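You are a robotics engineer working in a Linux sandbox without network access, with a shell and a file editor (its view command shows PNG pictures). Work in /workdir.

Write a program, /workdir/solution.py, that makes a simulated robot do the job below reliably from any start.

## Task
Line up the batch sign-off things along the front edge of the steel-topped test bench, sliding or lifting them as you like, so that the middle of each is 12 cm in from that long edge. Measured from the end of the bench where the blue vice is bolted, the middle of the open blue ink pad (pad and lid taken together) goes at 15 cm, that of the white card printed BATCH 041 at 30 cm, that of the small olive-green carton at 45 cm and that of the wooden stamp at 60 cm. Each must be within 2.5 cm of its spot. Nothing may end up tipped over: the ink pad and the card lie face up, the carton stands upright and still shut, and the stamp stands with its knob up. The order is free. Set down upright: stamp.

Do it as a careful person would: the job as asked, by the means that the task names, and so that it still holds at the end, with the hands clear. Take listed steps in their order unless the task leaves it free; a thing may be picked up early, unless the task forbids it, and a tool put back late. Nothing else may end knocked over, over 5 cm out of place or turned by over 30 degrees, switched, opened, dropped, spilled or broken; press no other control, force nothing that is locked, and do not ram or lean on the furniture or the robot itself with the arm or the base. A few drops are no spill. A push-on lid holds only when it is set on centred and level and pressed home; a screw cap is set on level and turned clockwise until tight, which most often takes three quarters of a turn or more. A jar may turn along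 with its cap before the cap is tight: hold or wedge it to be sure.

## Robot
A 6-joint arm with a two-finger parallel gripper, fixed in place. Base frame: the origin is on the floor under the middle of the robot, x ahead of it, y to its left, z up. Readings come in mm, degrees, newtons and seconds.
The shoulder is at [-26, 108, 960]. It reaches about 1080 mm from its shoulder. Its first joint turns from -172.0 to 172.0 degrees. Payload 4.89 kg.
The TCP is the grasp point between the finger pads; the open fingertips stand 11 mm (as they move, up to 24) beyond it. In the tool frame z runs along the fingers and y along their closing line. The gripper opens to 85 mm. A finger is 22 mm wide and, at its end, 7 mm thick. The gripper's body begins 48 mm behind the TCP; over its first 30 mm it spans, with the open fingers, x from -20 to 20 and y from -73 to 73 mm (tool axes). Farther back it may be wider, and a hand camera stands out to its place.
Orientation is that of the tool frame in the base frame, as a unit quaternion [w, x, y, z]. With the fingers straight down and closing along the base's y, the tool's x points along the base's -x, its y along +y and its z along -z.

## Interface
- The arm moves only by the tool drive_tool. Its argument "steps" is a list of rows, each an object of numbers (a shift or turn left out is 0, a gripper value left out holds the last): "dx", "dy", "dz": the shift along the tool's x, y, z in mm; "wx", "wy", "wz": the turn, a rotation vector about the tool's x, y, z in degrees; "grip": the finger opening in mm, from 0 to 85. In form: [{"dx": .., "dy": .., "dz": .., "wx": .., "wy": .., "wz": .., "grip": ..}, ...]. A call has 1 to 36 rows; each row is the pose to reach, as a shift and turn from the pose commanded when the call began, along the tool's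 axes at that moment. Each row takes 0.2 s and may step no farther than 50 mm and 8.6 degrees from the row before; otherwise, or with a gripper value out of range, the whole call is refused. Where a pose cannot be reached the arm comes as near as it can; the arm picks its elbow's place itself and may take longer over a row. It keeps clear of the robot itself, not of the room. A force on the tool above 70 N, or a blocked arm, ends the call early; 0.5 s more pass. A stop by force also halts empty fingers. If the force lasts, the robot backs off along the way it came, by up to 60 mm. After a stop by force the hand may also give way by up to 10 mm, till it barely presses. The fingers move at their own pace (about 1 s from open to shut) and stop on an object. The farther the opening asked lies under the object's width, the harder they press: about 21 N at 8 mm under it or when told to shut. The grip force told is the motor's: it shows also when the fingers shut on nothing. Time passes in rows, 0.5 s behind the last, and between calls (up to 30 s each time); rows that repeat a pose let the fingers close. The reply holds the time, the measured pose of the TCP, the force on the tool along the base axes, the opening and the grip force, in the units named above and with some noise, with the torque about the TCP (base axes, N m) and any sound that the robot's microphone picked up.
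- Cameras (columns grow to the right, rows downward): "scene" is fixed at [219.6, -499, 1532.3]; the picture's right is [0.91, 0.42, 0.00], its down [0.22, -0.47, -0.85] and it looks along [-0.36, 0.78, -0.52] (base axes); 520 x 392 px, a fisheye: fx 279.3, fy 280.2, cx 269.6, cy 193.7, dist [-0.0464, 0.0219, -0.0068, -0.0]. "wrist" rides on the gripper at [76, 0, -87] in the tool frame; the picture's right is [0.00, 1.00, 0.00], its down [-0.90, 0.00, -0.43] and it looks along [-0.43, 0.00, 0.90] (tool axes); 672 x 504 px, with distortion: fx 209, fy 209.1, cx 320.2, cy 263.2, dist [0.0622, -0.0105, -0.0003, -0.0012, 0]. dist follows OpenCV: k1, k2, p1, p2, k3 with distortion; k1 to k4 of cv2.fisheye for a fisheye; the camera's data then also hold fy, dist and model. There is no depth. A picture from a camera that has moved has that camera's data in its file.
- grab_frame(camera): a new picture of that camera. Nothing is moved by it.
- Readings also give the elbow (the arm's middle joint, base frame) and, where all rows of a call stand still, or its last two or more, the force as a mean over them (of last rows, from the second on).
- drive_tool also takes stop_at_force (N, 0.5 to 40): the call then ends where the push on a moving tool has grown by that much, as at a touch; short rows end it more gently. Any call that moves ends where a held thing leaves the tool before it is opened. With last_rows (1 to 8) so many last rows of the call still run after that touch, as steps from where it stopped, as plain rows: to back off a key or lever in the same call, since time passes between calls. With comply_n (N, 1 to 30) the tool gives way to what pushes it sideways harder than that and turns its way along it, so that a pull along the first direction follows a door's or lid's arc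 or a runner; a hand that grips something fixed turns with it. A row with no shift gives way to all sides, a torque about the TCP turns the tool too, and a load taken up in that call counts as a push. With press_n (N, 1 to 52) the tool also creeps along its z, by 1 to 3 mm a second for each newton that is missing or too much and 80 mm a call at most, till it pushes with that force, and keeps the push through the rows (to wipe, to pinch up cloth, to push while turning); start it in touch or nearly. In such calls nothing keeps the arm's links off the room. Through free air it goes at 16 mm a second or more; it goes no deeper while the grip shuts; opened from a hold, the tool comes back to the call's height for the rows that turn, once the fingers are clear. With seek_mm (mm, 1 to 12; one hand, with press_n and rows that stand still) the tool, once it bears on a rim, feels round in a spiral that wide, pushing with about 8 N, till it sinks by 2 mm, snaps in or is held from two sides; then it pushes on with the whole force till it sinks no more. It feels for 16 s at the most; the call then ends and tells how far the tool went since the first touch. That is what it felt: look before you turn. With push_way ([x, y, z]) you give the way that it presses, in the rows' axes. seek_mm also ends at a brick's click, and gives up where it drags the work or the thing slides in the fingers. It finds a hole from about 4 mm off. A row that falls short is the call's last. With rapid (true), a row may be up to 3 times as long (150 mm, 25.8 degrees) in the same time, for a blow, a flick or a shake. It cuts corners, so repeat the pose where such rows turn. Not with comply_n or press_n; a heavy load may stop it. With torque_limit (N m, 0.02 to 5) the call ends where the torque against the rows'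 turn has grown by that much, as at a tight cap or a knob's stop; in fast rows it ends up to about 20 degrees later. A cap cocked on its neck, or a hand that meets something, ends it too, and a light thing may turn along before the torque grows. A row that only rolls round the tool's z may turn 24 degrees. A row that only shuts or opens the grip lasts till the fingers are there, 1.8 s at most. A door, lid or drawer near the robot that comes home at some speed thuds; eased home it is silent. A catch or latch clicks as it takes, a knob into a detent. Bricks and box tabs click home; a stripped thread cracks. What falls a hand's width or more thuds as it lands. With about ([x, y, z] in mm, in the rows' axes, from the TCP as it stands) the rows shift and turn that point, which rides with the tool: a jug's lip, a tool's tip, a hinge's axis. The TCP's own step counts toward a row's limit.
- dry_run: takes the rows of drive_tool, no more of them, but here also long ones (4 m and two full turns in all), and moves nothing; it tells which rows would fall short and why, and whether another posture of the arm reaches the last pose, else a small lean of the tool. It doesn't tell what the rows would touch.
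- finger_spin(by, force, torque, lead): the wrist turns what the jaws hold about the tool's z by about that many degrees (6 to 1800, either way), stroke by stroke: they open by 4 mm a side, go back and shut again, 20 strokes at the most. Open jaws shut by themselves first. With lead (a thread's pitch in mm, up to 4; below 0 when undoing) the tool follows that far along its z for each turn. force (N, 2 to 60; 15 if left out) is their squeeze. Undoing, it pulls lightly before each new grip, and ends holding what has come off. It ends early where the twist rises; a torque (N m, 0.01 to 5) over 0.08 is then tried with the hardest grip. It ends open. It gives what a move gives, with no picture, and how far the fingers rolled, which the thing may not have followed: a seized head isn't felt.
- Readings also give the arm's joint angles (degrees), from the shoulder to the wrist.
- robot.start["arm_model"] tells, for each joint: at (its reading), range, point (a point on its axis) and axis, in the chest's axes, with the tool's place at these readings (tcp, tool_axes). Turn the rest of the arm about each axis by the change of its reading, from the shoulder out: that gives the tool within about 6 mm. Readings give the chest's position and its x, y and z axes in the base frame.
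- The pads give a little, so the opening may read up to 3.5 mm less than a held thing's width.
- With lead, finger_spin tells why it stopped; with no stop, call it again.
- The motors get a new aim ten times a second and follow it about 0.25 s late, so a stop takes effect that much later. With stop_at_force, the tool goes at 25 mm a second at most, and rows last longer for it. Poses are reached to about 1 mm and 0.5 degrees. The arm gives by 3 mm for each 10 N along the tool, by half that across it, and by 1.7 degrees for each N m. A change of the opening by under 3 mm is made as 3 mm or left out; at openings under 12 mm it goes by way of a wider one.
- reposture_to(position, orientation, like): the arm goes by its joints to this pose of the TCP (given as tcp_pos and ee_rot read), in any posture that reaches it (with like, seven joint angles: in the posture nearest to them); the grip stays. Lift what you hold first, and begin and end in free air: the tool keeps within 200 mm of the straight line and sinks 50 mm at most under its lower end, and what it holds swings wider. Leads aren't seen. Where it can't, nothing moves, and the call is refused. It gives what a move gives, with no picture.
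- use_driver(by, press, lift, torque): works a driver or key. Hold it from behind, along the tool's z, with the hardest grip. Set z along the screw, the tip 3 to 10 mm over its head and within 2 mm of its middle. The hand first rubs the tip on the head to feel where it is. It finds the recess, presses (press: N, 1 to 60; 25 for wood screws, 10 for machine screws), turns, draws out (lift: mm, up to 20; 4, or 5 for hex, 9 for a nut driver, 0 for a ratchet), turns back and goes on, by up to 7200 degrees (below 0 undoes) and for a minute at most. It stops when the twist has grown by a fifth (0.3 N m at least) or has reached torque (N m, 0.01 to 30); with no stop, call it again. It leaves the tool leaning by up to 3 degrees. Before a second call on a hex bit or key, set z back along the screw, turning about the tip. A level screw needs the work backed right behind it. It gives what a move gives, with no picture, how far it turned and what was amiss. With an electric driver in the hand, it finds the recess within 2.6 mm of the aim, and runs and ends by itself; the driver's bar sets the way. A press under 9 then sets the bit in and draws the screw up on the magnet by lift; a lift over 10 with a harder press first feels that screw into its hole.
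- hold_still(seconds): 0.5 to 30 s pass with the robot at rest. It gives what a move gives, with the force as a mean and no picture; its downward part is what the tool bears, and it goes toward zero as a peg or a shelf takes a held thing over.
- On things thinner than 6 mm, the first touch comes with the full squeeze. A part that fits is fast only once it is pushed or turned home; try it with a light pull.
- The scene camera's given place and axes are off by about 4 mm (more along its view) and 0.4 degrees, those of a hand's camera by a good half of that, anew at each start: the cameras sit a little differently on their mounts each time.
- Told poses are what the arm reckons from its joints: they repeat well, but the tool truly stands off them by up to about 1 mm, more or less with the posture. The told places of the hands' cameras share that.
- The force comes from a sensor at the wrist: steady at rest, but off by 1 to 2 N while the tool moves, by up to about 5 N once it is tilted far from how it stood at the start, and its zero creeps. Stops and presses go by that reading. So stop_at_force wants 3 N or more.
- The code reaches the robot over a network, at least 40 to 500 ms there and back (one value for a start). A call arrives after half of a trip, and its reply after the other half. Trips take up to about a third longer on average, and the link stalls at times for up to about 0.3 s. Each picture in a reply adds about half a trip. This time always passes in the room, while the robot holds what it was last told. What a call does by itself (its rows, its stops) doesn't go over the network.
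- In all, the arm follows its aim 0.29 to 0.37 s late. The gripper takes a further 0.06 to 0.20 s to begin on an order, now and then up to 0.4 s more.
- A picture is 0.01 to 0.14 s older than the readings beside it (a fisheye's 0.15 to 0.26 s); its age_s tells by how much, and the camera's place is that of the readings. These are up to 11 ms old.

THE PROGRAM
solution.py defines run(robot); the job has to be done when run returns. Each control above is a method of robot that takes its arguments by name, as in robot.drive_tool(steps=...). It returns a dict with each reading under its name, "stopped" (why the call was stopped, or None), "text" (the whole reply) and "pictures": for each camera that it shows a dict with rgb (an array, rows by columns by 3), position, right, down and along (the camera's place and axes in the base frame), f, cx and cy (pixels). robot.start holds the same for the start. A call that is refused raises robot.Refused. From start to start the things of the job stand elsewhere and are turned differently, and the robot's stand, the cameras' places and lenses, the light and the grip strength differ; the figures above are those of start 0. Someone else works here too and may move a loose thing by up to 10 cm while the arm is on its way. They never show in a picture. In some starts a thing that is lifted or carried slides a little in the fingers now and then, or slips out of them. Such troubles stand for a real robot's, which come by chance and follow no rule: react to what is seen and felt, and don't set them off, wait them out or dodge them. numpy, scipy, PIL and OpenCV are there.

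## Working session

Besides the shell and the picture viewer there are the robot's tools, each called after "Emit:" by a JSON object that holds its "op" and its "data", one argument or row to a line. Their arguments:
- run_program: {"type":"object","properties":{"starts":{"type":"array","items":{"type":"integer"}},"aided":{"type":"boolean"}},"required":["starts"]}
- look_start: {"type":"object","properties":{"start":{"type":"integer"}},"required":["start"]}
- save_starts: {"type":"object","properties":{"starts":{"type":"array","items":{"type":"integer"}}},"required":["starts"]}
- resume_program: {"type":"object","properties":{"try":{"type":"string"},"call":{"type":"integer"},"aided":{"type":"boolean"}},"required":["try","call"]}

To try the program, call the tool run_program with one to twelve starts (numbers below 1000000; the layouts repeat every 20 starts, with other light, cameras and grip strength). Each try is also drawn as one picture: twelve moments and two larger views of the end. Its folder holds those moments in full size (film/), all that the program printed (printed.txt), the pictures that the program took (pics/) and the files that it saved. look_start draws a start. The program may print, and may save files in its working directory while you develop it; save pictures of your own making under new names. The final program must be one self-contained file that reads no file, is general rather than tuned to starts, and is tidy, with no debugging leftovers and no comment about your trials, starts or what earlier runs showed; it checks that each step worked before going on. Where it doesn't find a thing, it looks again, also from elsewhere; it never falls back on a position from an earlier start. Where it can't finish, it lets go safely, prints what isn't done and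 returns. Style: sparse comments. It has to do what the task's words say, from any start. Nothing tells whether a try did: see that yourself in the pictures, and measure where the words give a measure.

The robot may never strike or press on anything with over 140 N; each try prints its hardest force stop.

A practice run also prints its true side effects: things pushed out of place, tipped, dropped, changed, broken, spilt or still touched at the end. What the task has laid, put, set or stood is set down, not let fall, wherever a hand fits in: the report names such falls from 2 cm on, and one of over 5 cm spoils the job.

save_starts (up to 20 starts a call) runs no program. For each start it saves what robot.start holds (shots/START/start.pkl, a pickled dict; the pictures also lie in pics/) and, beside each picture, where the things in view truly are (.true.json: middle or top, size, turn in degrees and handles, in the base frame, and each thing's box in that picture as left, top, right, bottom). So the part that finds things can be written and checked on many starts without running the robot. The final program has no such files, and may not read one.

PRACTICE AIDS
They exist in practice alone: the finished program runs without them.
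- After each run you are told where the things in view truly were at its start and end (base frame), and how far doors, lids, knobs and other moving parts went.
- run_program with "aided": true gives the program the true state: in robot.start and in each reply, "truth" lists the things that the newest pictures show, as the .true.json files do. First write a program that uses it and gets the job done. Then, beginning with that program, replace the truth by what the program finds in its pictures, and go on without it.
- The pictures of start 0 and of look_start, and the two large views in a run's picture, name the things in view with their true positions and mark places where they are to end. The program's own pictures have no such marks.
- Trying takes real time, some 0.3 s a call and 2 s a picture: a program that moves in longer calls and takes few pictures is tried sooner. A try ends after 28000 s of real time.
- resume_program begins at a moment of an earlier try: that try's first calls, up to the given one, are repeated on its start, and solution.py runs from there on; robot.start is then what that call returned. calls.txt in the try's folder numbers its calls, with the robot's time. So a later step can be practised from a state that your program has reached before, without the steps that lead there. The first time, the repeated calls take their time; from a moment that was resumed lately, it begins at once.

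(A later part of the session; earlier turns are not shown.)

Emit:
{"op": "run_program", "data": {
  "starts": [0,2,4,6,7,9,11,12,14,15,17,18],
  "aided": true
}}

```text
start 0: the program ran to its end; ended at 41 s after 28 calls; force stops 0; side effects: none; picture: runs/005_start0/film.png
truly, at the start (base frame, mm): ink pad middle [756.0, 262.0, 828.0], turned -110.0 degrees; front of the test bench top [884.0, 106.0, 820.0], turned -135.0 degrees; batch card middle [563.0, 535.0, 821.0], turned -115.0 degrees; small carton middle [667.0, 410.0, 861.0], turned -105.0 degrees; rubber stamp middle [795.0, 91.0, 859.0], turned -95.0 degrees; small carton flap middle [668.0, 411.0, 904.0], turned to -0.0 degrees (shut 0.0, open 100.0); vice crank middle [484.0, 753.0, 914.0], turned to 0.0 degrees (shut 0.0, open 2520.0)
truly, at the end (base frame, mm): ink pad middle [756.0, 262.0, 828.0], turned -110.0 degrees; front of the test bench top [884.0, 106.0, 820.0], turned -135.0 degrees; batch card middle [563.0, 535.0, 821.0], turned -115.0 degrees; small carton middle [667.0, 410.0, 861.0], turned -105.0 degrees; rubber stamp middle [795.0, 91.0, 859.0], turned -95.0 degrees; small carton flap middle [668.0, 411.0, 904.0], turned to -0.0 degrees (shut 0.0, open 100.0); bench scale tare button middle [689.0, 632.0, 839.0], slid to -0.0 (shut 0.0, open 2.0); rejected valve middle [764.0, 530.0, 831.0], turned -37.0 degrees; reject tray middle [774.0, 534.0, 840.0], turned -135.0 degrees; vice crank middle [484.0, 753.0, 914.0], turned to 0.0 degrees (shut 0.0, open 2520.0); bench scale middle [710.0, 732.0, 829.0], turned -45.0 degrees; passed valve middle [844.0, 469.0, 831.0], turned -53.0 degrees; vice jaw middle [573.0, 842.0, 874.0], slid to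 0.0 (shut 0.0, open 28.0); pass tray middle [866.0, 442.0, 840.0], turned -135.0 degrees; passed valve middle [863.0, 448.0, 831.0], turned -47.0 degrees; top bench drawer middle [557.0, 570.0, 615.0], slid to 0.0 (shut 0.0, open 380.0)
truly, parts that move: small carton flap turns from 0 (shut) to 100 (open) degrees: -0 at the start, -0 to -0 on the way, -0 at the end; vice crank turns from 0 (shut) to 2520 (open) degrees: 0 at the start, 0 to 0 on the way, 0 at the end; vice jaw slides from 0 (shut) to 28 (open) mm: 0 at the start, 0 to 0 on the way, 0 at the end; bench scale tare button slides from 0 (shut) to 2 (open) mm: -0 at the start, -0 to -0 on the way, -0 at the end; tally button slides from 0 (shut) to 4 (open) mm: -0 at the start, -0 to -0 on the way, -0 at the end; tally zero button slides from 0 (shut) to 4 (open) mm: -0 at the start, -0 to -0 on the way, -0 at the end; top bench drawer slides from 0 (shut) to 380 (open) mm: 0 at the start, 0 to 0 on the way, 0 at the end

start 2: the program ran to its end; ended at 48 s after 28 calls; force stops 0; side effects: none; picture: runs/005_start2/film.png
truly, at the start (base frame, mm): ink pad middle [756.0, 333.0, 828.0], turned -110.0 degrees; front of the test bench top [884.0, 177.0, 820.0], turned -135.0 degrees; batch card middle [571.0, 612.0, 821.0], turned -115.0 degrees; small carton middle [684.0, 502.0, 861.0], turned -105.0 degrees; rubber stamp middle [776.0, 134.0, 859.0], turned -95.0 degrees; small carton flap middle [685.0, 503.0, 904.0], turned to -0.0 degrees (shut 0.0, open 100.0)
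truly, at the end (base frame, mm): ink pad middle [756.0, 333.0, 828.0], turned -110.0 degrees; front of the test bench top [884.0, 177.0, 820.0], turned -135.0 degrees; batch card middle [571.0, 612.0, 821.0], turned -115.0 degrees; small carton middle [684.0, 502.0, 861.0], turned -105.0 degrees; rubber stamp middle [776.0, 134.0, 859.0], turned -95.0 degrees; small carton flap middle [685.0, 503.0, 904.0], turned to -0.0 degrees (shut 0.0, open 100.0); bench scale tare button middle [689.0, 703.0, 839.0], slid to -0.0 (shut 0.0, open 2.0); rejected valve middle [751.0, 627.0, 831.0], turned -40.0 degrees; rejected valve middle [764.0, 601.0, 831.0], turned -37.0 degrees; reject tray middle [774.0, 605.0, 840.0], turned -135.0 degrees; vice crank middle [484.0, 824.0, 914.0], turned to 0.0 degrees (shut 0.0, open 2520.0); bench scale middle [710.0, 803.0, 829.0], turned -45.0 degrees; passed valve middle [844.0, 540.0, 831.0], turned -53.0 degrees; vice jaw middle [573.0, 913.0, 874.0], slid to 0.0 (shut 0.0, open 28.0); pass tray middle [866.0, 513.0, 840.0], turned -135.0 degrees; passed valve middle [863.0, 519.0, 831.0], turned -47.0 degrees
truly, parts that move: small carton flap turns from 0 (shut) to 100 (open) degrees: -0 at the start, -0 to -0 on the way, -0 at the end; vice crank turns from 0 (shut) to 2520 (open) degrees: 0 at the start, 0 to 0 on the way, 0 at the end; vice jaw slides from 0 (shut) to 28 (open) mm: 0 at the start, 0 to 0 on the way, 0 at the end; bench scale tare button slides from 0 (shut) to 2 (open) mm: -0 at the start, -0 to -0 on the way, -0 at the end; tally button slides from 0 (shut) to 4 (open) mm: -0 at the start, -0 to -0 on the way, -0 at the end; tally zero button slides from 0 (shut) to 4 (open) mm: -0 at the start, -0 to -0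 on the way, -0 at the end; gauge lifting knob slides from 0 (shut) to 40 (open) mm: -0 at the start, -0 to -0 on the way, -0 at the end

start 4: the program ran to its end; ended at 50 s after 28 calls; force stops 0; side effects: none; picture: runs/005_start4/film.png
truly, at the start (base frame, mm): ink pad middle [782.0, 229.0, 828.0], turned -110.0 degrees; front of the test bench top [884.0, 106.0, 820.0], turned -135.0 degrees; batch card middle [556.0, 476.0, 821.0], turned -115.0 degrees; small carton middle [672.0, 375.0, 861.0], turned -105.0 degrees; rubber stamp middle [849.0, 91.0, 859.0], turned -95.0 degrees
truly, at the end (base frame, mm): ink pad middle [782.0, 229.0, 828.0], turned -110.0 degrees; batch card middle [556.0, 476.0, 821.0], turned -115.0 degrees; small carton middle [672.0, 375.0, 861.0], turned -105.0 degrees; rubber stamp middle [849.0, 91.0, 859.0], turned -95.0 degrees; small carton flap middle [672.0, 375.0, 904.0], turned to -0.0 degrees (shut 0.0, open 100.0); bench scale tare button middle [689.0, 632.0, 839.0], slid to -0.0 (shut 0.0, open 2.0); rejected valve middle [751.0, 557.0, 831.0], turned -40.0 degrees; rejected valve middle [764.0, 530.0, 831.0], turned -37.0 degrees; reject tray middle [774.0, 534.0, 840.0], turned -135.0 degrees; vice crank middle [484.0, 753.0, 914.0], turned to 0.0 degrees (shut 0.0, open 2520.0); bench scale middle [710.0, 732.0, 829.0], turned -45.0 degrees; pass tray middle [866.0, 442.0, 840.0], turned -135.0 degrees; passed valve middle [863.0, 448.0, 831.0], turned -47.0 degrees; passed valve middle [885.0, 432.0, 831.0], turned -46.0 degrees; weighing bowl middle [870.0, 644.0, 848.0], turned -135.0 degrees; vice jaw middle [573.0, 842.0, 874.0], slid to 0.0 (shut 0.0, open 28.0)
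truly, parts that move: small carton flap turns from 0 (shut) to 100 (open) degrees: -0 at the start, -0 to -0 on the way, -0 at the end; vice crank turns from 0 (shut) to 2520 (open) degrees: 0 at the start, 0 to 0 on the way, 0 at the end; vice jaw slides from 0 (shut) to 28 (open) mm: 0 at the start, 0 to 0 on the way, 0 at the end; bench scale tare button slides from 0 (shut) to 2 (open) mm: -0 at the start, -0 to -0 on the way, -0 at the end; tally button slides from 0 (shut) to 4 (open) mm: -0 at the start, -0 to -0 on the way, -0 at the end; tally zero button slides from 0 (shut) to 4 (open) mm: -0 at the start, -0 to -0 on the way, -0 at the end

start 6: the program ran to its end; ended at 49 s after 28 calls; force stops 0; side effects: none; picture: runs/005_start6/film.png
truly, at the start (base frame, mm): ink pad middle [745.0, 231.0, 828.0], turned -110.0 degrees; front of the test bench top [919.0, 142.0, 820.0], turned -135.0 degrees; batch card middle [587.0, 481.0, 821.0], turned -115.0 degrees; small carton middle [635.0, 345.0, 861.0], turned -105.0 degrees; rubber stamp middle [855.0, 50.0, 859.0], turned -95.0 degrees; small carton flap middle [635.0, 346.0, 904.0], turned to -0.0 degrees (shut 0.0, open 100.0); vice crank middle [520.0, 789.0, 914.0], turned to 0.0 degrees (shut 0.0, open 2520.0); rejected valve middle [799.0, 566.0, 831.0], turned -37.0 degrees; reject tray middle [810.0, 569.0, 840.0], turned -135.0 degrees; rejected valve middle [787.0, 592.0, 831.0], turned -40.0 degrees
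truly, at the end (base frame, mm): ink pad middle [745.0, 231.0, 828.0], turned -110.0 degrees; front of the test bench top [919.0, 142.0, 820.0], turned -135.0 degrees; batch card middle [587.0, 481.0, 821.0], turned -115.0 degrees; small carton middle [635.0, 345.0, 861.0], turned -105.0 degrees; rubber stamp middle [855.0, 50.0, 859.0], turned -95.0 degrees; small carton flap middle [635.0, 346.0, 904.0], turned to -0.0 degrees (shut 0.0, open 100.0); bench scale tare button middle [724.0, 668.0, 839.0], slid to -0.0 (shut 0.0, open 2.0); rejected valve middle [787.0, 592.0, 831.0], turned -40.0 degrees; reject tray middle [810.0, 569.0, 840.0], turned -135.0 degrees; vice crank middle [520.0, 789.0, 914.0], turned to 0.0 degrees (shut 0.0, open 2520.0); pass tray middle [901.0, 477.0, 840.0], turned -135.0 degrees; passed valve middle [898.0, 483.0, 831.0], turned -47.0 degrees; bench scale middle [746.0, 767.0, 829.0], turned -45.0 degrees; passed valve middle [921.0, 467.0, 831.0], turned -46.0 degrees; top bench drawer middle [592.0, 605.0, 615.0], slid to 0.0 (shut 0.0, open 380.0); weighing bowl middle [905.0, 679.0, 848.0], turned -135.0 degrees
truly, parts that move: small carton flap turns from 0 (shut) to 100 (open) degrees: -0 at the start, -0 to -0 on the way, -0 at the end; vice crank turns from 0 (shut) to 2520 (open) degrees: 0 at the start, 0 to 0 on the way, 0 at the end; vice jaw slides from 0 (shut) to 28 (open) mm: 0 at the start, 0 to 0 on the way, 0 at the end; bench scale tare button slides from 0 (shut) to 2 (open) mm: -0 at the start, -0 to -0 on the way, -0 at the end; tally button slides from 0 (shut) to 4 (open) mm: -0 at the start, -0 to -0 on the way, -0 at the end; tally zero button slides from 0 (shut) to 4 (open) mm: -0 at the start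, -0 to -0 on the way, -0 at the end; gauge lifting knob slides from 0 (shut) to 40 (open) mm: -0 at the start, -0 to -0 on the way, -0 at the end; top bench drawer slides from 0 (shut) to 380 (open) mm: 0 at the start, 0 to 0 on the way, 0 at the end

start 7: the program ran to its end; ended at 47 s after 28 calls; force stops 0; side effects: none; picture: runs/005_start7/film.png
truly, at the start (base frame, mm): ink pad middle [792.0, 297.0, 828.0], turned -110.0 degrees; front of the test bench top [919.0, 142.0, 820.0], turned -135.0 degrees; batch card middle [578.0, 484.0, 821.0], turned -115.0 degrees; small carton middle [707.0, 410.0, 861.0], turned -105.0 degrees; rubber stamp middle [865.0, 57.0, 859.0], turned -95.0 degrees
truly, at the end (base frame, mm): ink pad middle [792.0, 297.0, 828.0], turned -110.0 degrees; batch card middle [578.0, 484.0, 821.0], turned -115.0 degrees; small carton middle [707.0, 410.0, 861.0], turned -105.0 degrees; rubber stamp middle [865.0, 57.0, 859.0], turned -95.0 degrees; small carton flap middle [707.0, 411.0, 904.0], turned to -0.0 degrees (shut 0.0, open 100.0); bench scale tare button middle [724.0, 668.0, 839.0], slid to -0.0 (shut 0.0, open 2.0); rejected valve middle [799.0, 566.0, 831.0], turned -37.0 degrees; rejected valve middle [787.0, 592.0, 831.0], turned -40.0 degrees; reject tray middle [810.0, 569.0, 840.0], turned -135.0 degrees; vice crank middle [520.0, 789.0, 914.0], turned to 0.0 degrees (shut 0.0, open 2520.0); pass tray middle [901.0, 477.0, 840.0], turned -135.0 degrees; passed valve middle [898.0, 483.0, 831.0], turned -47.0 degrees; bench scale middle [746.0, 767.0, 829.0], turned -45.0 degrees; top bench drawer middle [592.0, 605.0, 615.0], slid to 0.0 (shut 0.0, open 380.0); passed valve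 middle [921.0, 467.0, 831.0], turned -46.0 degrees; weighing bowl middle [905.0, 679.0, 848.0], turned -135.0 degrees
truly, parts that move: small carton flap turns from 0 (shut) to 100 (open) degrees: -0 at the start, -0 to -0 on the way, -0 at the end; vice crank turns from 0 (shut) to 2520 (open) degrees: 0 at the start, 0 to 0 on the way, 0 at the end; vice jaw slides from 0 (shut) to 28 (open) mm: 0 at the start, 0 to 0 on the way, 0 at the end; bench scale tare button slides from 0 (shut) to 2 (open) mm: -0 at the start, -0 to -0 on the way, -0 at the end; tally button slides from 0 (shut) to 4 (open) mm: -0 at the start, -0 to -0 on the way, -0 at the end; tally zero button slides from 0 (shut) to 4 (open) mm: -0 at the start, -0 to -0 on the way, -0 at the end; gauge lifting knob slides from 0 (shut) to 40 (open) mm: -0 at the start, -0 to -0 on the way, -0 at the end; top bench drawer slides from 0 (shut) to 380 (open) mm: 0 at the start, 0 to 0 on the way, 0 at the end

start 9: the program ran to its end; ended at 42 s after 28 calls; force stops 0; side effects: none; picture: runs/005_start9/film.png
truly, at the start (base frame, mm): ink pad middle [792.0, 269.0, 828.0], turned -110.0 degrees; front of the test bench top [919.0, 141.0, 820.0], turned -135.0 degrees; batch card middle [593.0, 550.0, 821.0], turned -115.0 degrees; small carton middle [707.0, 410.0, 861.0], turned -105.0 degrees; rubber stamp middle [873.0, 156.0, 859.0], turned -95.0 degrees; vice crank middle [520.0, 788.0, 914.0], turned to 0.0 degrees (shut 0.0, open 2520.0)
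truly, at the end (base frame, mm): ink pad middle [792.0, 269.0, 828.0], turned -110.0 degrees; front of the test bench top [919.0, 141.0, 820.0], turned -135.0 degrees; batch card middle [593.0, 550.0, 821.0], turned -115.0 degrees; small carton middle [707.0, 410.0, 861.0], turned -105.0 degrees; rubber stamp middle [873.0, 156.0, 859.0], turned -95.0 degrees; small carton flap middle [707.0, 411.0, 904.0], turned to -0.0 degrees (shut 0.0, open 100.0); bench scale tare button middle [724.0, 668.0, 839.0], slid to -0.0 (shut 0.0, open 2.0); rejected valve middle [800.0, 566.0, 831.0], turned -37.0 degrees; reject tray middle [810.0, 569.0, 840.0], turned -135.0 degrees; vice crank middle [520.0, 788.0, 914.0], turned to 0.0 degrees (shut 0.0, open 2520.0); bench scale middle [746.0, 767.0, 829.0], turned -45.0 degrees; pass tray middle [902.0, 477.0, 840.0], turned -135.0 degrees; top bench drawer middle [592.0, 605.0, 615.0], slid to 0.0 (shut 0.0, open 380.0); vice jaw middle [609.0, 877.0, 874.0], slid to 0.0 (shut 0.0, open 28.0); weighing bowl middle [905.0, 679.0, 848.0], turned -135.0 degrees
truly, parts that move: vice crank turns from 0 (shut) to 2520 (open) degrees: 0 at the start, 0 to 0 on the way, 0 at the end; small carton flap turns from 0 (shut) to 100 (open) degrees: -0 at the start, -0 to -0 on the way, -0 at the end; vice jaw slides from 0 (shut) to 28 (open) mm: 0 at the start, 0 to 0 on the way, 0 at the end; bench scale tare button slides from 0 (shut) to 2 (open) mm: -0 at the start, -0 to -0 on the way, -0 at the end; tally button slides from 0 (shut) to 4 (open) mm: -0 at the start, -0 to -0 on the way, -0 at the end; tally zero button slides from 0 (shut) to 4 (open) mm: -0 at the start, -0 to -0 on the way, -0 at the end; gauge lifting knob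 slides from 0 (shut) to 40 (open) mm: -0 at the start, -0 to -0 on the way, -0 at the end; top bench drawer slides from 0 (shut) to 380 (open) mm: 0 at the start, 0 to 0 on the way, 0 at the end

start 11: the program ran to its end; ended at 43 s after 30 calls; force stops 0; side effects: none; picture: runs/005_start11/film.png
truly, at the start (base frame, mm): ink pad middle [855.0, 235.0, 828.0], turned -110.0 degrees; batch card middle [630.0, 455.0, 821.0], turned -115.0 degrees; small carton middle [719.0, 350.0, 861.0], turned -105.0 degrees; rubber stamp middle [906.0, 79.0, 859.0], turned -95.0 degrees
truly, at the end (base frame, mm): ink pad middle [855.0, 235.0, 828.0], turned -110.0 degrees; batch card middle [630.0, 455.0, 821.0], turned -115.0 degrees; small carton middle [719.0, 350.0, 861.0], turned -105.0 degrees; rubber stamp middle [906.0, 79.0, 859.0], turned -95.0 degrees; small carton flap middle [719.0, 351.0, 904.0], turned to -0.0 degrees (shut 0.0, open 100.0); bench scale tare button middle [795.0, 668.0, 839.0], slid to -0.0 (shut 0.0, open 2.0); rejected valve middle [870.0, 566.0, 831.0], turned -37.0 degrees; reject tray middle [880.0, 569.0, 840.0], turned -135.0 degrees; rejected valve middle [857.0, 592.0, 831.0], turned -40.0 degrees; vice crank middle [590.0, 789.0, 914.0], turned to 0.0 degrees (shut 0.0, open 2520.0); pass tray middle [972.0, 477.0, 840.0], turned -135.0 degrees; passed valve middle [969.0, 483.0, 831.0], turned -47.0 degrees; top bench drawer middle [663.0, 605.0, 615.0], slid to 0.0 (shut 0.0, open 380.0); passed valve middle [992.0, 467.0, 831.0], turned -46.0 degrees; bench scale middle [817.0, 767.0, 829.0], turned -45.0 degrees; weighing bowl middle [976.0, 679.0, 848.0], turned -135.0 degrees
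truly, parts that move: small carton flap turns from 0 (shut) to 100 (open) degrees: -0 at the start, -0 to -0 on the way, -0 at the end; vice crank turns from 0 (shut) to 2520 (open) degrees: 0 at the start, 0 to 0 on the way, 0 at the end; vice jaw slides from 0 (shut) to 28 (open) mm: 0 at the start, 0 to 0 on the way, 0 at the end; bench scale tare button slides from 0 (shut) to 2 (open) mm: -0 at the start, -0 to -0 on the way, -0 at the end; top bench drawer slides from 0 (shut) to 380 (open) mm: 0 at the start, 0 to 0 on the way, 0 at the end; tally button slides from 0 (shut) to 4 (open) mm: -0 at the start, -0 to -0 on the way, -0 at the end; gauge lifting knob slides from 0 (shut) to 40 (open) mm: -0 at the start, -0 to -0 on the way, -0 at the end; tally zero button slides from 0 (shut) to 4 (open) mm: -0 at the start, -0 to -0 on the way, -0 at the end

start 12: the program ran to its end; ended at 42 s after 28 calls; force stops 0; side effects: none; picture: runs/005_start12/film.png
truly, at the start (base frame, mm): ink pad middle [792.0, 227.0, 828.0], turned -110.0 degrees; front of the test bench top [919.0, 71.0, 820.0], turned -135.0 degrees; batch card middle [582.0, 387.0, 821.0], turned -115.0 degrees; small carton middle [707.0, 340.0, 861.0], turned -105.0 degrees; rubber stamp middle [884.0, 16.0, 859.0], turned -95.0 degrees; small carton flap middle [707.0, 340.0, 904.0], turned to -0.0 degrees (shut 0.0, open 100.0); vice crank middle [520.0, 718.0, 914.0], turned to 0.0 degrees (shut 0.0, open 2520.0); bench scale tare button middle [724.0, 597.0, 839.0], slid to -0.0 (shut 0.0, open 2.0)
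truly, at the end (base frame, mm): ink pad middle [792.0, 227.0, 828.0], turned -110.0 degrees; batch card middle [582.0, 387.0, 821.0], turned -115.0 degrees; small carton middle [707.0, 340.0, 861.0], turned -105.0 degrees; rubber stamp middle [884.0, 16.0, 859.0], turned -95.0 degrees; small carton flap middle [707.0, 340.0, 904.0], turned to -0.0 degrees (shut 0.0, open 100.0); rejected valve middle [799.0, 495.0, 831.0], turned -37.0 degrees; reject tray middle [810.0, 499.0, 840.0], turned -135.0 degrees; bench scale tare button middle [724.0, 597.0, 839.0], slid to -0.0 (shut 0.0, open 2.0); rejected valve middle [787.0, 521.0, 831.0], turned -40.0 degrees; pass tray middle [901.0, 407.0, 840.0], turned -135.0 degrees; passed valve middle [898.0, 413.0, 831.0], turned -47.0 degrees; vice crank middle [520.0, 718.0, 914.0], turned to 0.0 degrees (shut 0.0, open 2520.0); passed valve middle [921.0, 397.0, 831.0], turned -46.0 degrees; bench scale middle [746.0, 697.0, 829.0], turned -45.0 degrees; weighing bowl middle [905.0, 608.0, 848.0], turned -135.0 degrees; capped sample valve middle [987.0, 325.0, 862.0], turned -135.0 degrees
truly, parts that move: small carton flap turns from 0 (shut) to 100 (open) degrees: -0 at the start, -0 to -0 on the way, -0 at the end; vice crank turns from 0 (shut) to 2520 (open) degrees: 0 at the start, 0 to 0 on the way, 0 at the end; bench scale tare button slides from 0 (shut) to 2 (open) mm: -0 at the start, -0 to -0 on the way, -0 at the end; vice jaw slides from 0 (shut) to 28 (open) mm: 0 at the start, 0 to 0 on the way, 0 at the end; tally button slides from 0 (shut) to 4 (open) mm: -0 at the start, -0 to -0 on the way, -0 at the end; tally zero button slides from 0 (shut) to 4 (open) mm: -0 at the start, -0 to -0 on the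 way, -0 at the end

start 14: the program ran to its end; ended at 38 s after 28 calls; force stops 0; side effects: none; picture: runs/005_start14/film.png
truly, at the start (base frame, mm): ink pad middle [756.0, 332.0, 828.0], turned -110.0 degrees; front of the test bench top [884.0, 177.0, 820.0], turned -135.0 degrees; batch card middle [590.0, 610.0, 821.0], turned -115.0 degrees; small carton middle [672.0, 445.0, 861.0], turned -105.0 degrees; rubber stamp middle [823.0, 209.0, 859.0], turned -95.0 degrees
truly, at the end (base frame, mm): ink pad middle [756.0, 332.0, 828.0], turned -110.0 degrees; batch card middle [590.0, 610.0, 821.0], turned -115.0 degrees; small carton middle [672.0, 445.0, 861.0], turned -105.0 degrees; rubber stamp middle [823.0, 209.0, 859.0], turned -95.0 degrees; bench scale tare button middle [689.0, 703.0, 839.0], slid to -0.0 (shut 0.0, open 2.0); small carton flap middle [672.0, 446.0, 904.0], turned to -0.0 degrees (shut 0.0, open 100.0); rejected valve middle [751.0, 627.0, 831.0], turned -40.0 degrees; rejected valve middle [764.0, 601.0, 831.0], turned -37.0 degrees; reject tray middle [774.0, 605.0, 840.0], turned -135.0 degrees; vice crank middle [484.0, 824.0, 914.0], turned to 0.0 degrees (shut 0.0, open 2520.0); bench scale middle [711.0, 803.0, 829.0], turned -45.0 degrees; pass tray middle [866.0, 513.0, 840.0], turned -135.0 degrees; passed valve middle [863.0, 518.0, 831.0], turned -47.0 degrees; weighing bowl middle [870.0, 714.0, 848.0], turned -135.0 degrees; vice jaw middle [573.0, 913.0, 874.0], slid to 0.0 (shut 0.0, open 28.0); passed valve middle [886.0, 503.0, 831.0], turned -46.0 degrees
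truly, parts that move: small carton flap turns from 0 (shut) to 100 (open) degrees: -0 at the start, -0 to -0 on the way, -0 at the end; vice crank turns from 0 (shut) to 2520 (open) degrees: 0 at the start, 0 to 0 on the way, 0 at the end; vice jaw slides from 0 (shut) to 28 (open) mm: 0 at the start, 0 to 0 on the way, 0 at the end; bench scale tare button slides from 0 (shut) to 2 (open) mm: -0 at the start, -0 to -0 on the way, -0 at the end; tally button slides from 0 (shut) to 4 (open) mm: -0 at the start, -0 to -0 on the way, -0 at the end; tally zero button slides from 0 (shut) to 4 (open) mm: -0 at the start, -0 to -0 on the way, -0 at the end

start 15: the program ran to its end; ended at 38 s after 28 calls; force stops 0; side effects: none; picture: runs/005_start15/film.png
truly, at the start (base frame, mm): ink pad middle [721.0, 297.0, 828.0], turned -110.0 degrees; front of the test bench top [849.0, 141.0, 820.0], turned -135.0 degrees; batch card middle [566.0, 588.0, 821.0], turned -115.0 degrees; small carton middle [636.0, 483.0, 861.0], turned -105.0 degrees; rubber stamp middle [805.0, 155.0, 859.0], turned -95.0 degrees
truly, at the end (base frame, mm): ink pad middle [721.0, 297.0, 828.0], turned -110.0 degrees; front of the test bench top [849.0, 141.0, 820.0], turned -135.0 degrees; batch card middle [566.0, 588.0, 821.0], turned -115.0 degrees; small carton middle [636.0, 483.0, 861.0], turned -105.0 degrees; rubber stamp middle [805.0, 155.0, 859.0], turned -95.0 degrees; small carton flap middle [636.0, 483.0, 904.0], turned to -0.0 degrees (shut 0.0, open 100.0); bench scale tare button middle [653.0, 668.0, 839.0], slid to -0.0 (shut 0.0, open 2.0); rejected valve middle [716.0, 592.0, 831.0], turned -40.0 degrees; rejected valve middle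 [729.0, 566.0, 831.0], turned -37.0 degrees; reject tray middle [739.0, 569.0, 840.0], turned -135.0 degrees; bench scale middle [675.0, 767.0, 829.0], turned -45.0 degrees; vice crank middle [449.0, 788.0, 914.0], turned to 0.0 degrees (shut 0.0, open 2520.0); weighing bowl middle [834.0, 679.0, 848.0], turned -135.0 degrees; passed valve middle [828.0, 483.0, 831.0], turned -47.0 degrees; pass tray middle [831.0, 477.0, 840.0], turned -135.0 degrees; vice jaw middle [538.0, 877.0, 874.0], slid to 0.0 (shut 0.0, open 28.0)
truly, parts that move: small carton flap turns from 0 (shut) to 100 (open) degrees: -0 at the start, -0 to -0 on the way, -0 at the end; vice crank turns from 0 (shut) to 2520 (open) degrees: 0 at the start, 0 to 0 on the way, 0 at the end; vice jaw slides from 0 (shut) to 28 (open) mm: 0 at the start, 0 to 0 on the way, 0 at the end; bench scale tare button slides from 0 (shut) to 2 (open) mm: -0 at the start, -0 to -0 on the way, -0 at the end; tally button slides from 0 (shut) to 4 (open) mm: -0 at the start, -0 to -0 on the way, -0 at the end; tally zero button slides from 0 (shut) to 4 (open) mm: -0 at the start, -0 to -0 on the way, -0 at the end

start 17: the program ran to its end; ended at 35 s after 28 calls; force stops 0; side effects: none; picture: runs/005_start17/film.png
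truly, at the start (base frame, mm): ink pad middle [792.0, 226.0, 828.0], turned -110.0 degrees; front of the test bench top [919.0, 71.0, 820.0], turned -135.0 degrees; batch card middle [606.0, 415.0, 821.0], turned -115.0 degrees; small carton middle [729.0, 383.0, 861.0], turned -105.0 degrees; rubber stamp middle [745.0, 91.0, 859.0], turned -95.0 degrees; small carton flap middle [729.0, 383.0, 904.0], turned to -0.0 degrees (shut 0.0, open 100.0); reject tray middle [810.0, 499.0, 840.0], turned -135.0 degrees; rejected valve middle [800.0, 495.0, 831.0], turned -37.0 degrees; rejected valve middle [787.0, 521.0, 831.0], turned -40.0 degrees; bench scale tare button middle [724.0, 597.0, 839.0], slid to -0.0 (shut 0.0, open 2.0); pass tray middle [902.0, 407.0, 840.0], turned -135.0 degrees; passed valve middle [880.0, 434.0, 831.0], turned -53.0 degrees
truly, at the end (base frame, mm): ink pad middle [792.0, 226.0, 828.0], turned -110.0 degrees; batch card middle [606.0, 415.0, 821.0], turned -115.0 degrees; small carton middle [729.0, 383.0, 861.0], turned -105.0 degrees; rubber stamp middle [745.0, 91.0, 859.0], turned -95.0 degrees; small carton flap middle [729.0, 383.0, 904.0], turned to -0.0 degrees (shut 0.0, open 100.0); rejected valve middle [800.0, 495.0, 831.0], turned -37.0 degrees; bench scale tare button middle [724.0, 597.0, 839.0], slid to -0.0 (shut 0.0, open 2.0); reject tray middle [810.0, 499.0, 840.0], turned -135.0 degrees; rejected valve middle [787.0, 521.0, 831.0], turned -40.0 degrees; pass tray middle [902.0, 407.0, 840.0], turned -135.0 degrees; passed valve middle [898.0, 412.0, 831.0], turned -47.0 degrees; vice crank middle [520.0, 718.0, 914.0], turned to 0.0 degrees (shut 0.0, open 2520.0); passed valve middle [921.0, 397.0,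 831.0], turned -46.0 degrees; bench scale middle [746.0, 697.0, 829.0], turned -45.0 degrees; weighing bowl middle [905.0, 608.0, 848.0], turned -135.0 degrees; capped sample valve middle [987.0, 325.0, 862.0], turned -135.0 degrees
truly, parts that move: small carton flap turns from 0 (shut) to 100 (open) degrees: -0 at the start, -0 to -0 on the way, -0 at the end; bench scale tare button slides from 0 (shut) to 2 (open) mm: -0 at the start, -0 to -0 on the way, -0 at the end; vice crank turns from 0 (shut) to 2520 (open) degrees: 0 at the start, 0 to 0 on the way, 0 at the end; vice jaw slides from 0 (shut) to 28 (open) mm: 0 at the start, 0 to 0 on the way, 0 at the end; tally button slides from 0 (shut) to 4 (open) mm: -0 at the start, -0 to -0 on the way, -0 at the end; tally zero button slides from 0 (shut) to 4 (open) mm: -0 at the start, -0 to -0 on the way, -0 at the end

start 18: the program ran to its end; ended at 35 s after 28 calls; force stops 0; side effects: none; picture: runs/005_start18/film.png
truly, at the start (base frame, mm): ink pad middle [810.0, 378.0, 828.0], turned -110.0 degrees; front of the test bench top [919.0, 212.0, 820.0], turned -135.0 degrees; batch card middle [621.0, 666.0, 821.0], turned -115.0 degrees; small carton middle [701.0, 504.0, 861.0], turned -105.0 degrees; rubber stamp middle [844.0, 209.0, 859.0], turned -95.0 degrees; small carton flap middle [701.0, 504.0, 904.0], turned to -0.0 degrees (shut 0.0, open 100.0)
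truly, at the end (base frame, mm): ink pad middle [810.0, 378.0, 828.0], turned -110.0 degrees; front of the test bench top [919.0, 212.0, 820.0], turned -135.0 degrees; batch card middle [621.0, 666.0, 821.0], turned -115.0 degrees; small carton middle [701.0, 504.0, 861.0], turned -105.0 degrees; rubber stamp middle [844.0, 209.0, 859.0], turned -95.0 degrees; bench scale tare button middle [724.0, 738.0, 839.0], slid to -0.0 (shut 0.0, open 2.0); small carton flap middle [701.0, 504.0, 904.0], turned to -0.0 degrees (shut 0.0, open 100.0); rejected valve middle [787.0, 663.0, 831.0], turned -40.0 degrees; rejected valve middle [799.0, 636.0, 831.0], turned -37.0 degrees; reject tray middle [810.0, 640.0, 840.0], turned -135.0 degrees; bench scale middle [746.0, 838.0, 829.0], turned -45.0 degrees; vice jaw middle [608.0, 948.0, 874.0], slid to 0.0 (shut 0.0, open 28.0); weighing bowl middle [905.0, 750.0, 848.0], turned -135.0 degrees; pass tray middle [901.0, 548.0, 840.0], turned -135.0 degrees; top bench drawer middle [592.0, 676.0, 615.0], slid to 0.0 (shut 0.0, open 380.0); oiling brush middle [862.0, 1004.0, 828.0], turned -45.0 degrees
truly, parts that move: small carton flap turns from 0 (shut) to 100 (open) degrees: -0 at the start, -0 to -0 on the way, -0 at the end; vice crank turns from 0 (shut) to 2520 (open) degrees: 0 at the start, 0 to 0 on the way, 0 at the end; vice jaw slides from 0 (shut) to 28 (open) mm: 0 at the start, 0 to 0 on the way, 0 at the end; bench scale tare button slides from 0 (shut) to 2 (open) mm: -0 at the start, -0 to -0 on the way, -0 at the end; tally button slides from 0 (shut) to 4 (open) mm: -0 at the start, -0 to -0 on the way, -0 at the end; tally zero button slides from 0 (shut) to 4 (open) mm: -0 at the start, -0 to -0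 on the way, -0 at the end; top left parts drawer slides from 0 (shut) to 110 (open) mm: 0 at the start, 0 to 0 on the way, 0 at the end; top centre parts drawer slides from 0 (shut) to 110 (open) mm: 0 at the start, 0 to 0 on the way, 0 at the end
```

```bash
cd /workdir; python3 -c "
import pickle, glob, cv2, numpy as np
ims=[]
for d in sorted(glob.glob('runs/005_*')):
    c,log=pickle.load(open(d+'/log.pkl','rb'))
    L=[l for l in log if l[0]!='extra']
    row=[L[k][1]['rgb'][:300,:,::-1] for k in (2,4,13)]
    im=np.hstack(row); im=cv2.resize(im,None,fx=.5,fy=.5,interpolation=cv2.INTER_AREA); cv2.putText(im,d[9:],(5,15),0,.5,(0,255,255),1); ims.append(im)
    print(d,L[0][1]['f'],L[0][1]['dist'])
cv2.imwrite('view/a.png',np.hstack([np.vstack(ims[:6]),np.vstack(ims[6:])]))
"
```

```text
runs/005_start0 209.0 [ 0.0622 -0.0105 -0.0003 -0.0012  0.    ]
runs/005_start11 209.0 [ 0.0622 -0.0105 -0.0003 -0.0012  0.    ]
runs/005_start12 209.0 [ 0.0622 -0.0105 -0.0003 -0.0012  0.    ]
runs/005_start14 209.0 [ 0.0622 -0.0105 -0.0003 -0.0012  0.    ]
runs/005_start15 209.0 [ 0.0622 -0.0105 -0.0003 -0.0012  0.    ]
runs/005_start17 209.0 [ 0.0622 -0.0105 -0.0003 -0.0012  0.    ]
runs/005_start18 209.0 [ 0.0622 -0.0105 -0.0003 -0.0012  0.    ]
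runs/005_start2 209.0 [ 0.0622 -0.0105 -0.0003 -0.0012  0.    ]
runs/005_start4 209.0 [ 0.0622 -0.0105 -0.0003 -0.0012  0.    ]
runs/005_start6 209.0 [ 0.0622 -0.0105 -0.0003 -0.0012  0.    ]
runs/005_start7 209.0 [ 0.0622 -0.0105 -0.0003 -0.0012  0.    ]
runs/005_start9 209.0 [ 0.0622 -0.0105 -0.0003 -0.0012  0.    ]
```

View /workdir/view/a.png

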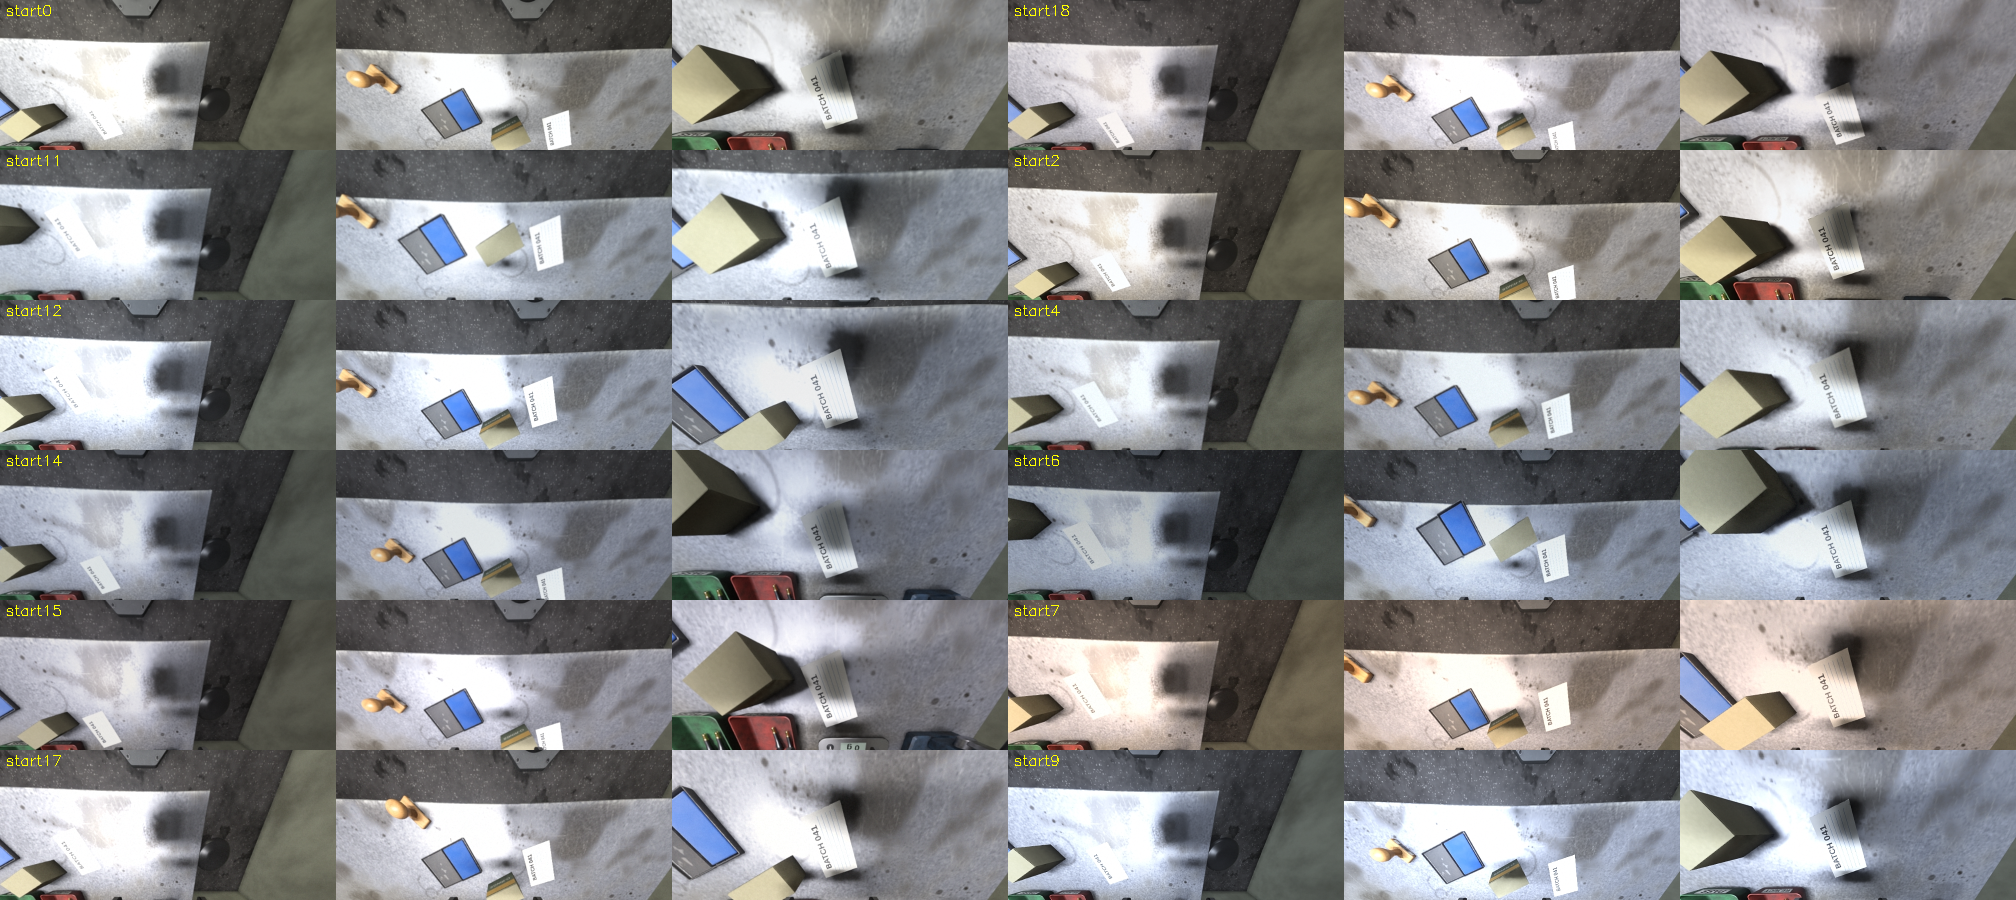

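```bash
cd /workdir; cat > dev.py <<'EOF'
import pickle, glob, numpy as np, cv2
S=2**-.5
B=np.array([[S,S,0],[-S,S,0],[0,0,1]])  # columns u,v,z in base
NAMES={'pad':('ink pad',180),'card':('batch card',90),'carton':('small carton',90),'stamp':('rubber stamp',0)}
def load(d):
    c,log=pickle.load(open(d+'/log.pkl','rb'))
    o=np.r_[c,820.]
    out=[]
    for tag,pic,T,p,q in log:
        if tag=='extra': continue
        tr={k:np.r_[((np.array(T[n]['centre'])-o)@B)[:2],(T[n]['yaw']+a+45)%360] for k,(n,a) in NAMES.items() if n in T}
        out.append((tag,pic,tr))
    return o,out
def project(pic,P):
    A=np.array([pic['right'],pic['down'],pic['along']])
    q=(P-pic['position'])@A.T
    x,y=q[...,0]/q[...,2],q[...,1]/q[...,2]
    k1,k2,p1,p2,k3=pic['dist']; r=x*x+y*y; g=1+k1*r+k2*r*r+k3*r**3
    return np.stack([pic['cx']+pic['f']*(x*g+2*p1*x*y+p2*(r+2*x*x)),pic['cy']+pic['fy']*(y*g+p1*(r+2*y*y)+2*p2*x*y)],-1).astype(np.float32)
def patch(pic,o,pose,z,hx,hy,res):
    X,Y=np.meshgrid(np.arange(-hx,hx+.01,res),np.arange(-hy,hy+.01,res)); a=np.radians(pose[2])
    P=np.stack([pose[0]+X*np.cos(a)-Y*np.sin(a),pose[1]+X*np.sin(a)+Y*np.cos(a),X*0+z],-1)@B.T+o
    m=project(pic,P)
    return cv2.remap(pic['rgb'],m,None,cv2.INTER_LINEAR)
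EOF
python3 -c "
from dev import *
rows=[]
for d in sorted(glob.glob('runs/005_*')):
    o,L=load(d); tr=L[-1][2]; pic=L[4][1]; pic2=L[5][1]
    st=np.median(patch(pic,o,[450,120,0],0,300,100,5).reshape(-1,3),0)
    def col(k,z,dx,dy,pic=pic,h=8):
        p=tr[k].copy(); a=np.radians(p[2]); p[:2]+=[dx*np.cos(a)-dy*np.sin(a),dx*np.sin(a)+dy*np.cos(a)]
        c=np.median(patch(pic,o,p,z,h,h,2).reshape(-1,3),0)/st; l=np.log(c)
        return '%s L%.2f r%.2f b%.2f'%(k,l.mean(),l[0]-l[1],l[2]-l[1])
    tr['stain']=np.array([340,60,0.])
    print(d[9:],st,col('pad',13,0,36),col('pad',3,0,-36),col('carton',83,0,0),col('stamp',65,0,0,pic2,5),col('card',2,-10,0),col('stain',0,0,0))
    if len(rows)<2:
      rows.append(np.hstack([patch(L[10][1],o,tr['pad'],14,70,90,.3333),patch(L[13][1],o,tr['card'],2,60,90,.3333),patch(L[11][1],o,tr['carton'],84,60,90,.3333),patch(L[7][1],o,tr['stamp'],21,50,90,.3333),patch(L[8][1],o,tr['stamp'],61,50,90,.3333)]))
im=np.vstack(rows)[:,:,::-1].copy()
cv2.imwrite('view/a.png',im)
"
```

```text
start0 [150. 150. 156.] pad L-0.14 r-0.44 b0.45 pad L-0.06 r0.01 b-0.07 carton L0.08 r0.04 b-0.26 stamp L-0.10 r0.26 b-0.48 card L0.51 r-0.01 b-0.04 stain L-0.29 r0.03 b-0.08
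start11 [164. 169. 181.] pad L-0.07 r-0.41 b0.40 pad L-0.05 r0.01 b-0.03 carton L0.06 r0.03 b-0.22 stamp L0.09 r0.15 b-0.39 card L0.39 r0.02 b-0.06 stain L-0.28 r-0.00 b-0.04
start12 [152. 159. 177.] pad L-0.14 r-0.45 b0.44 pad L-0.04 r0.02 b-0.05 carton L0.10 r0.05 b-0.24 stamp L0.09 r0.25 b-0.43 card L0.45 r0.04 b-0.11 stain L-0.26 r0.02 b-0.05
start14 [127. 131. 147.] pad L-0.17 r-0.45 b0.48 pad L-0.07 r0.01 b-0.05 carton L0.07 r0.04 b-0.24 stamp L0.07 r0.25 b-0.42 card L0.55 r0.01 b-0.11 stain L-0.24 r0.00 b-0.05
start15 [153. 152. 168.] pad L-0.16 r-0.44 b0.46 pad L-0.05 r0.01 b-0.07 carton L0.25 r0.04 b-0.25 stamp L0.13 r0.23 b-0.39 card L0.48 r-0.01 b-0.10 stain L-0.27 r0.02 b-0.07
start17 [162. 162. 175.] pad L-0.18 r-0.43 b0.44 pad L-0.09 r0.01 b-0.07 carton L0.24 r0.04 b-0.25 stamp L-inf rnan bnan card L0.43 r0.00 b-0.08 stain L-0.29 r0.02 b-0.08
start18 [172. 168. 178.] pad L-0.13 r-0.42 b0.43 pad L-0.11 r0.01 b-0.06 carton L0.09 r0.04 b-0.25 stamp L0.19 r0.11 b-0.38 card L0.39 r-0.02 b-0.06 stain L-0.27 r0.02 b-0.07
start2 [159. 154. 157.] pad L-0.14 r-0.43 b0.45 pad L-0.07 r0.01 b-0.08 carton L0.23 r0.03 b-0.26 stamp L-inf rnan bnan card L0.48 r-0.04 b-0.02 stain L-0.32 r0.02 b-0.09
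start4 [141. 143. 156.] pad L-0.09 r-0.44 b0.43 pad L-0.10 r0.01 b-0.06 carton L0.04 r0.05 b-0.26 stamp L0.26 r0.19 b-0.40 card L0.51 r-0.02 b-0.07 stain L-0.24 r0.01 b-0.07
start6 [147. 155. 174.] pad L-0.16 r-0.43 b0.42 pad L-0.02 r-0.00 b-0.03 carton L0.01 r0.04 b-0.22 stamp L-0.17 r0.24 b-0.43 card L0.40 r0.02 b-0.10 stain L-0.31 r0.02 b-0.03
start7 [176. 161. 158.] pad L-0.15 r-0.44 b0.46 pad L-0.06 r0.02 b-0.06 carton L0.07 r0.04 b-0.25 stamp L-0.01 r0.25 b-0.45 card L0.42 r-0.09 b-0.02 stain L-0.27 r0.03 b-0.07
start9 [177. 187. 213.] pad L-0.10 r-0.37 b0.23 pad L-0.04 r0.01 b-0.04 carton L0.07 r0.05 b-0.23 stamp L0.18 r0.10 b-0.35 card L0.29 r0.05 b-0.13 stain L-0.27 r0.02 b-0.04<string>:9: RuntimeWarning: divide by zero encountered in log
<string>:10: RuntimeWarning: invalid value encountered in scalar subtract
```

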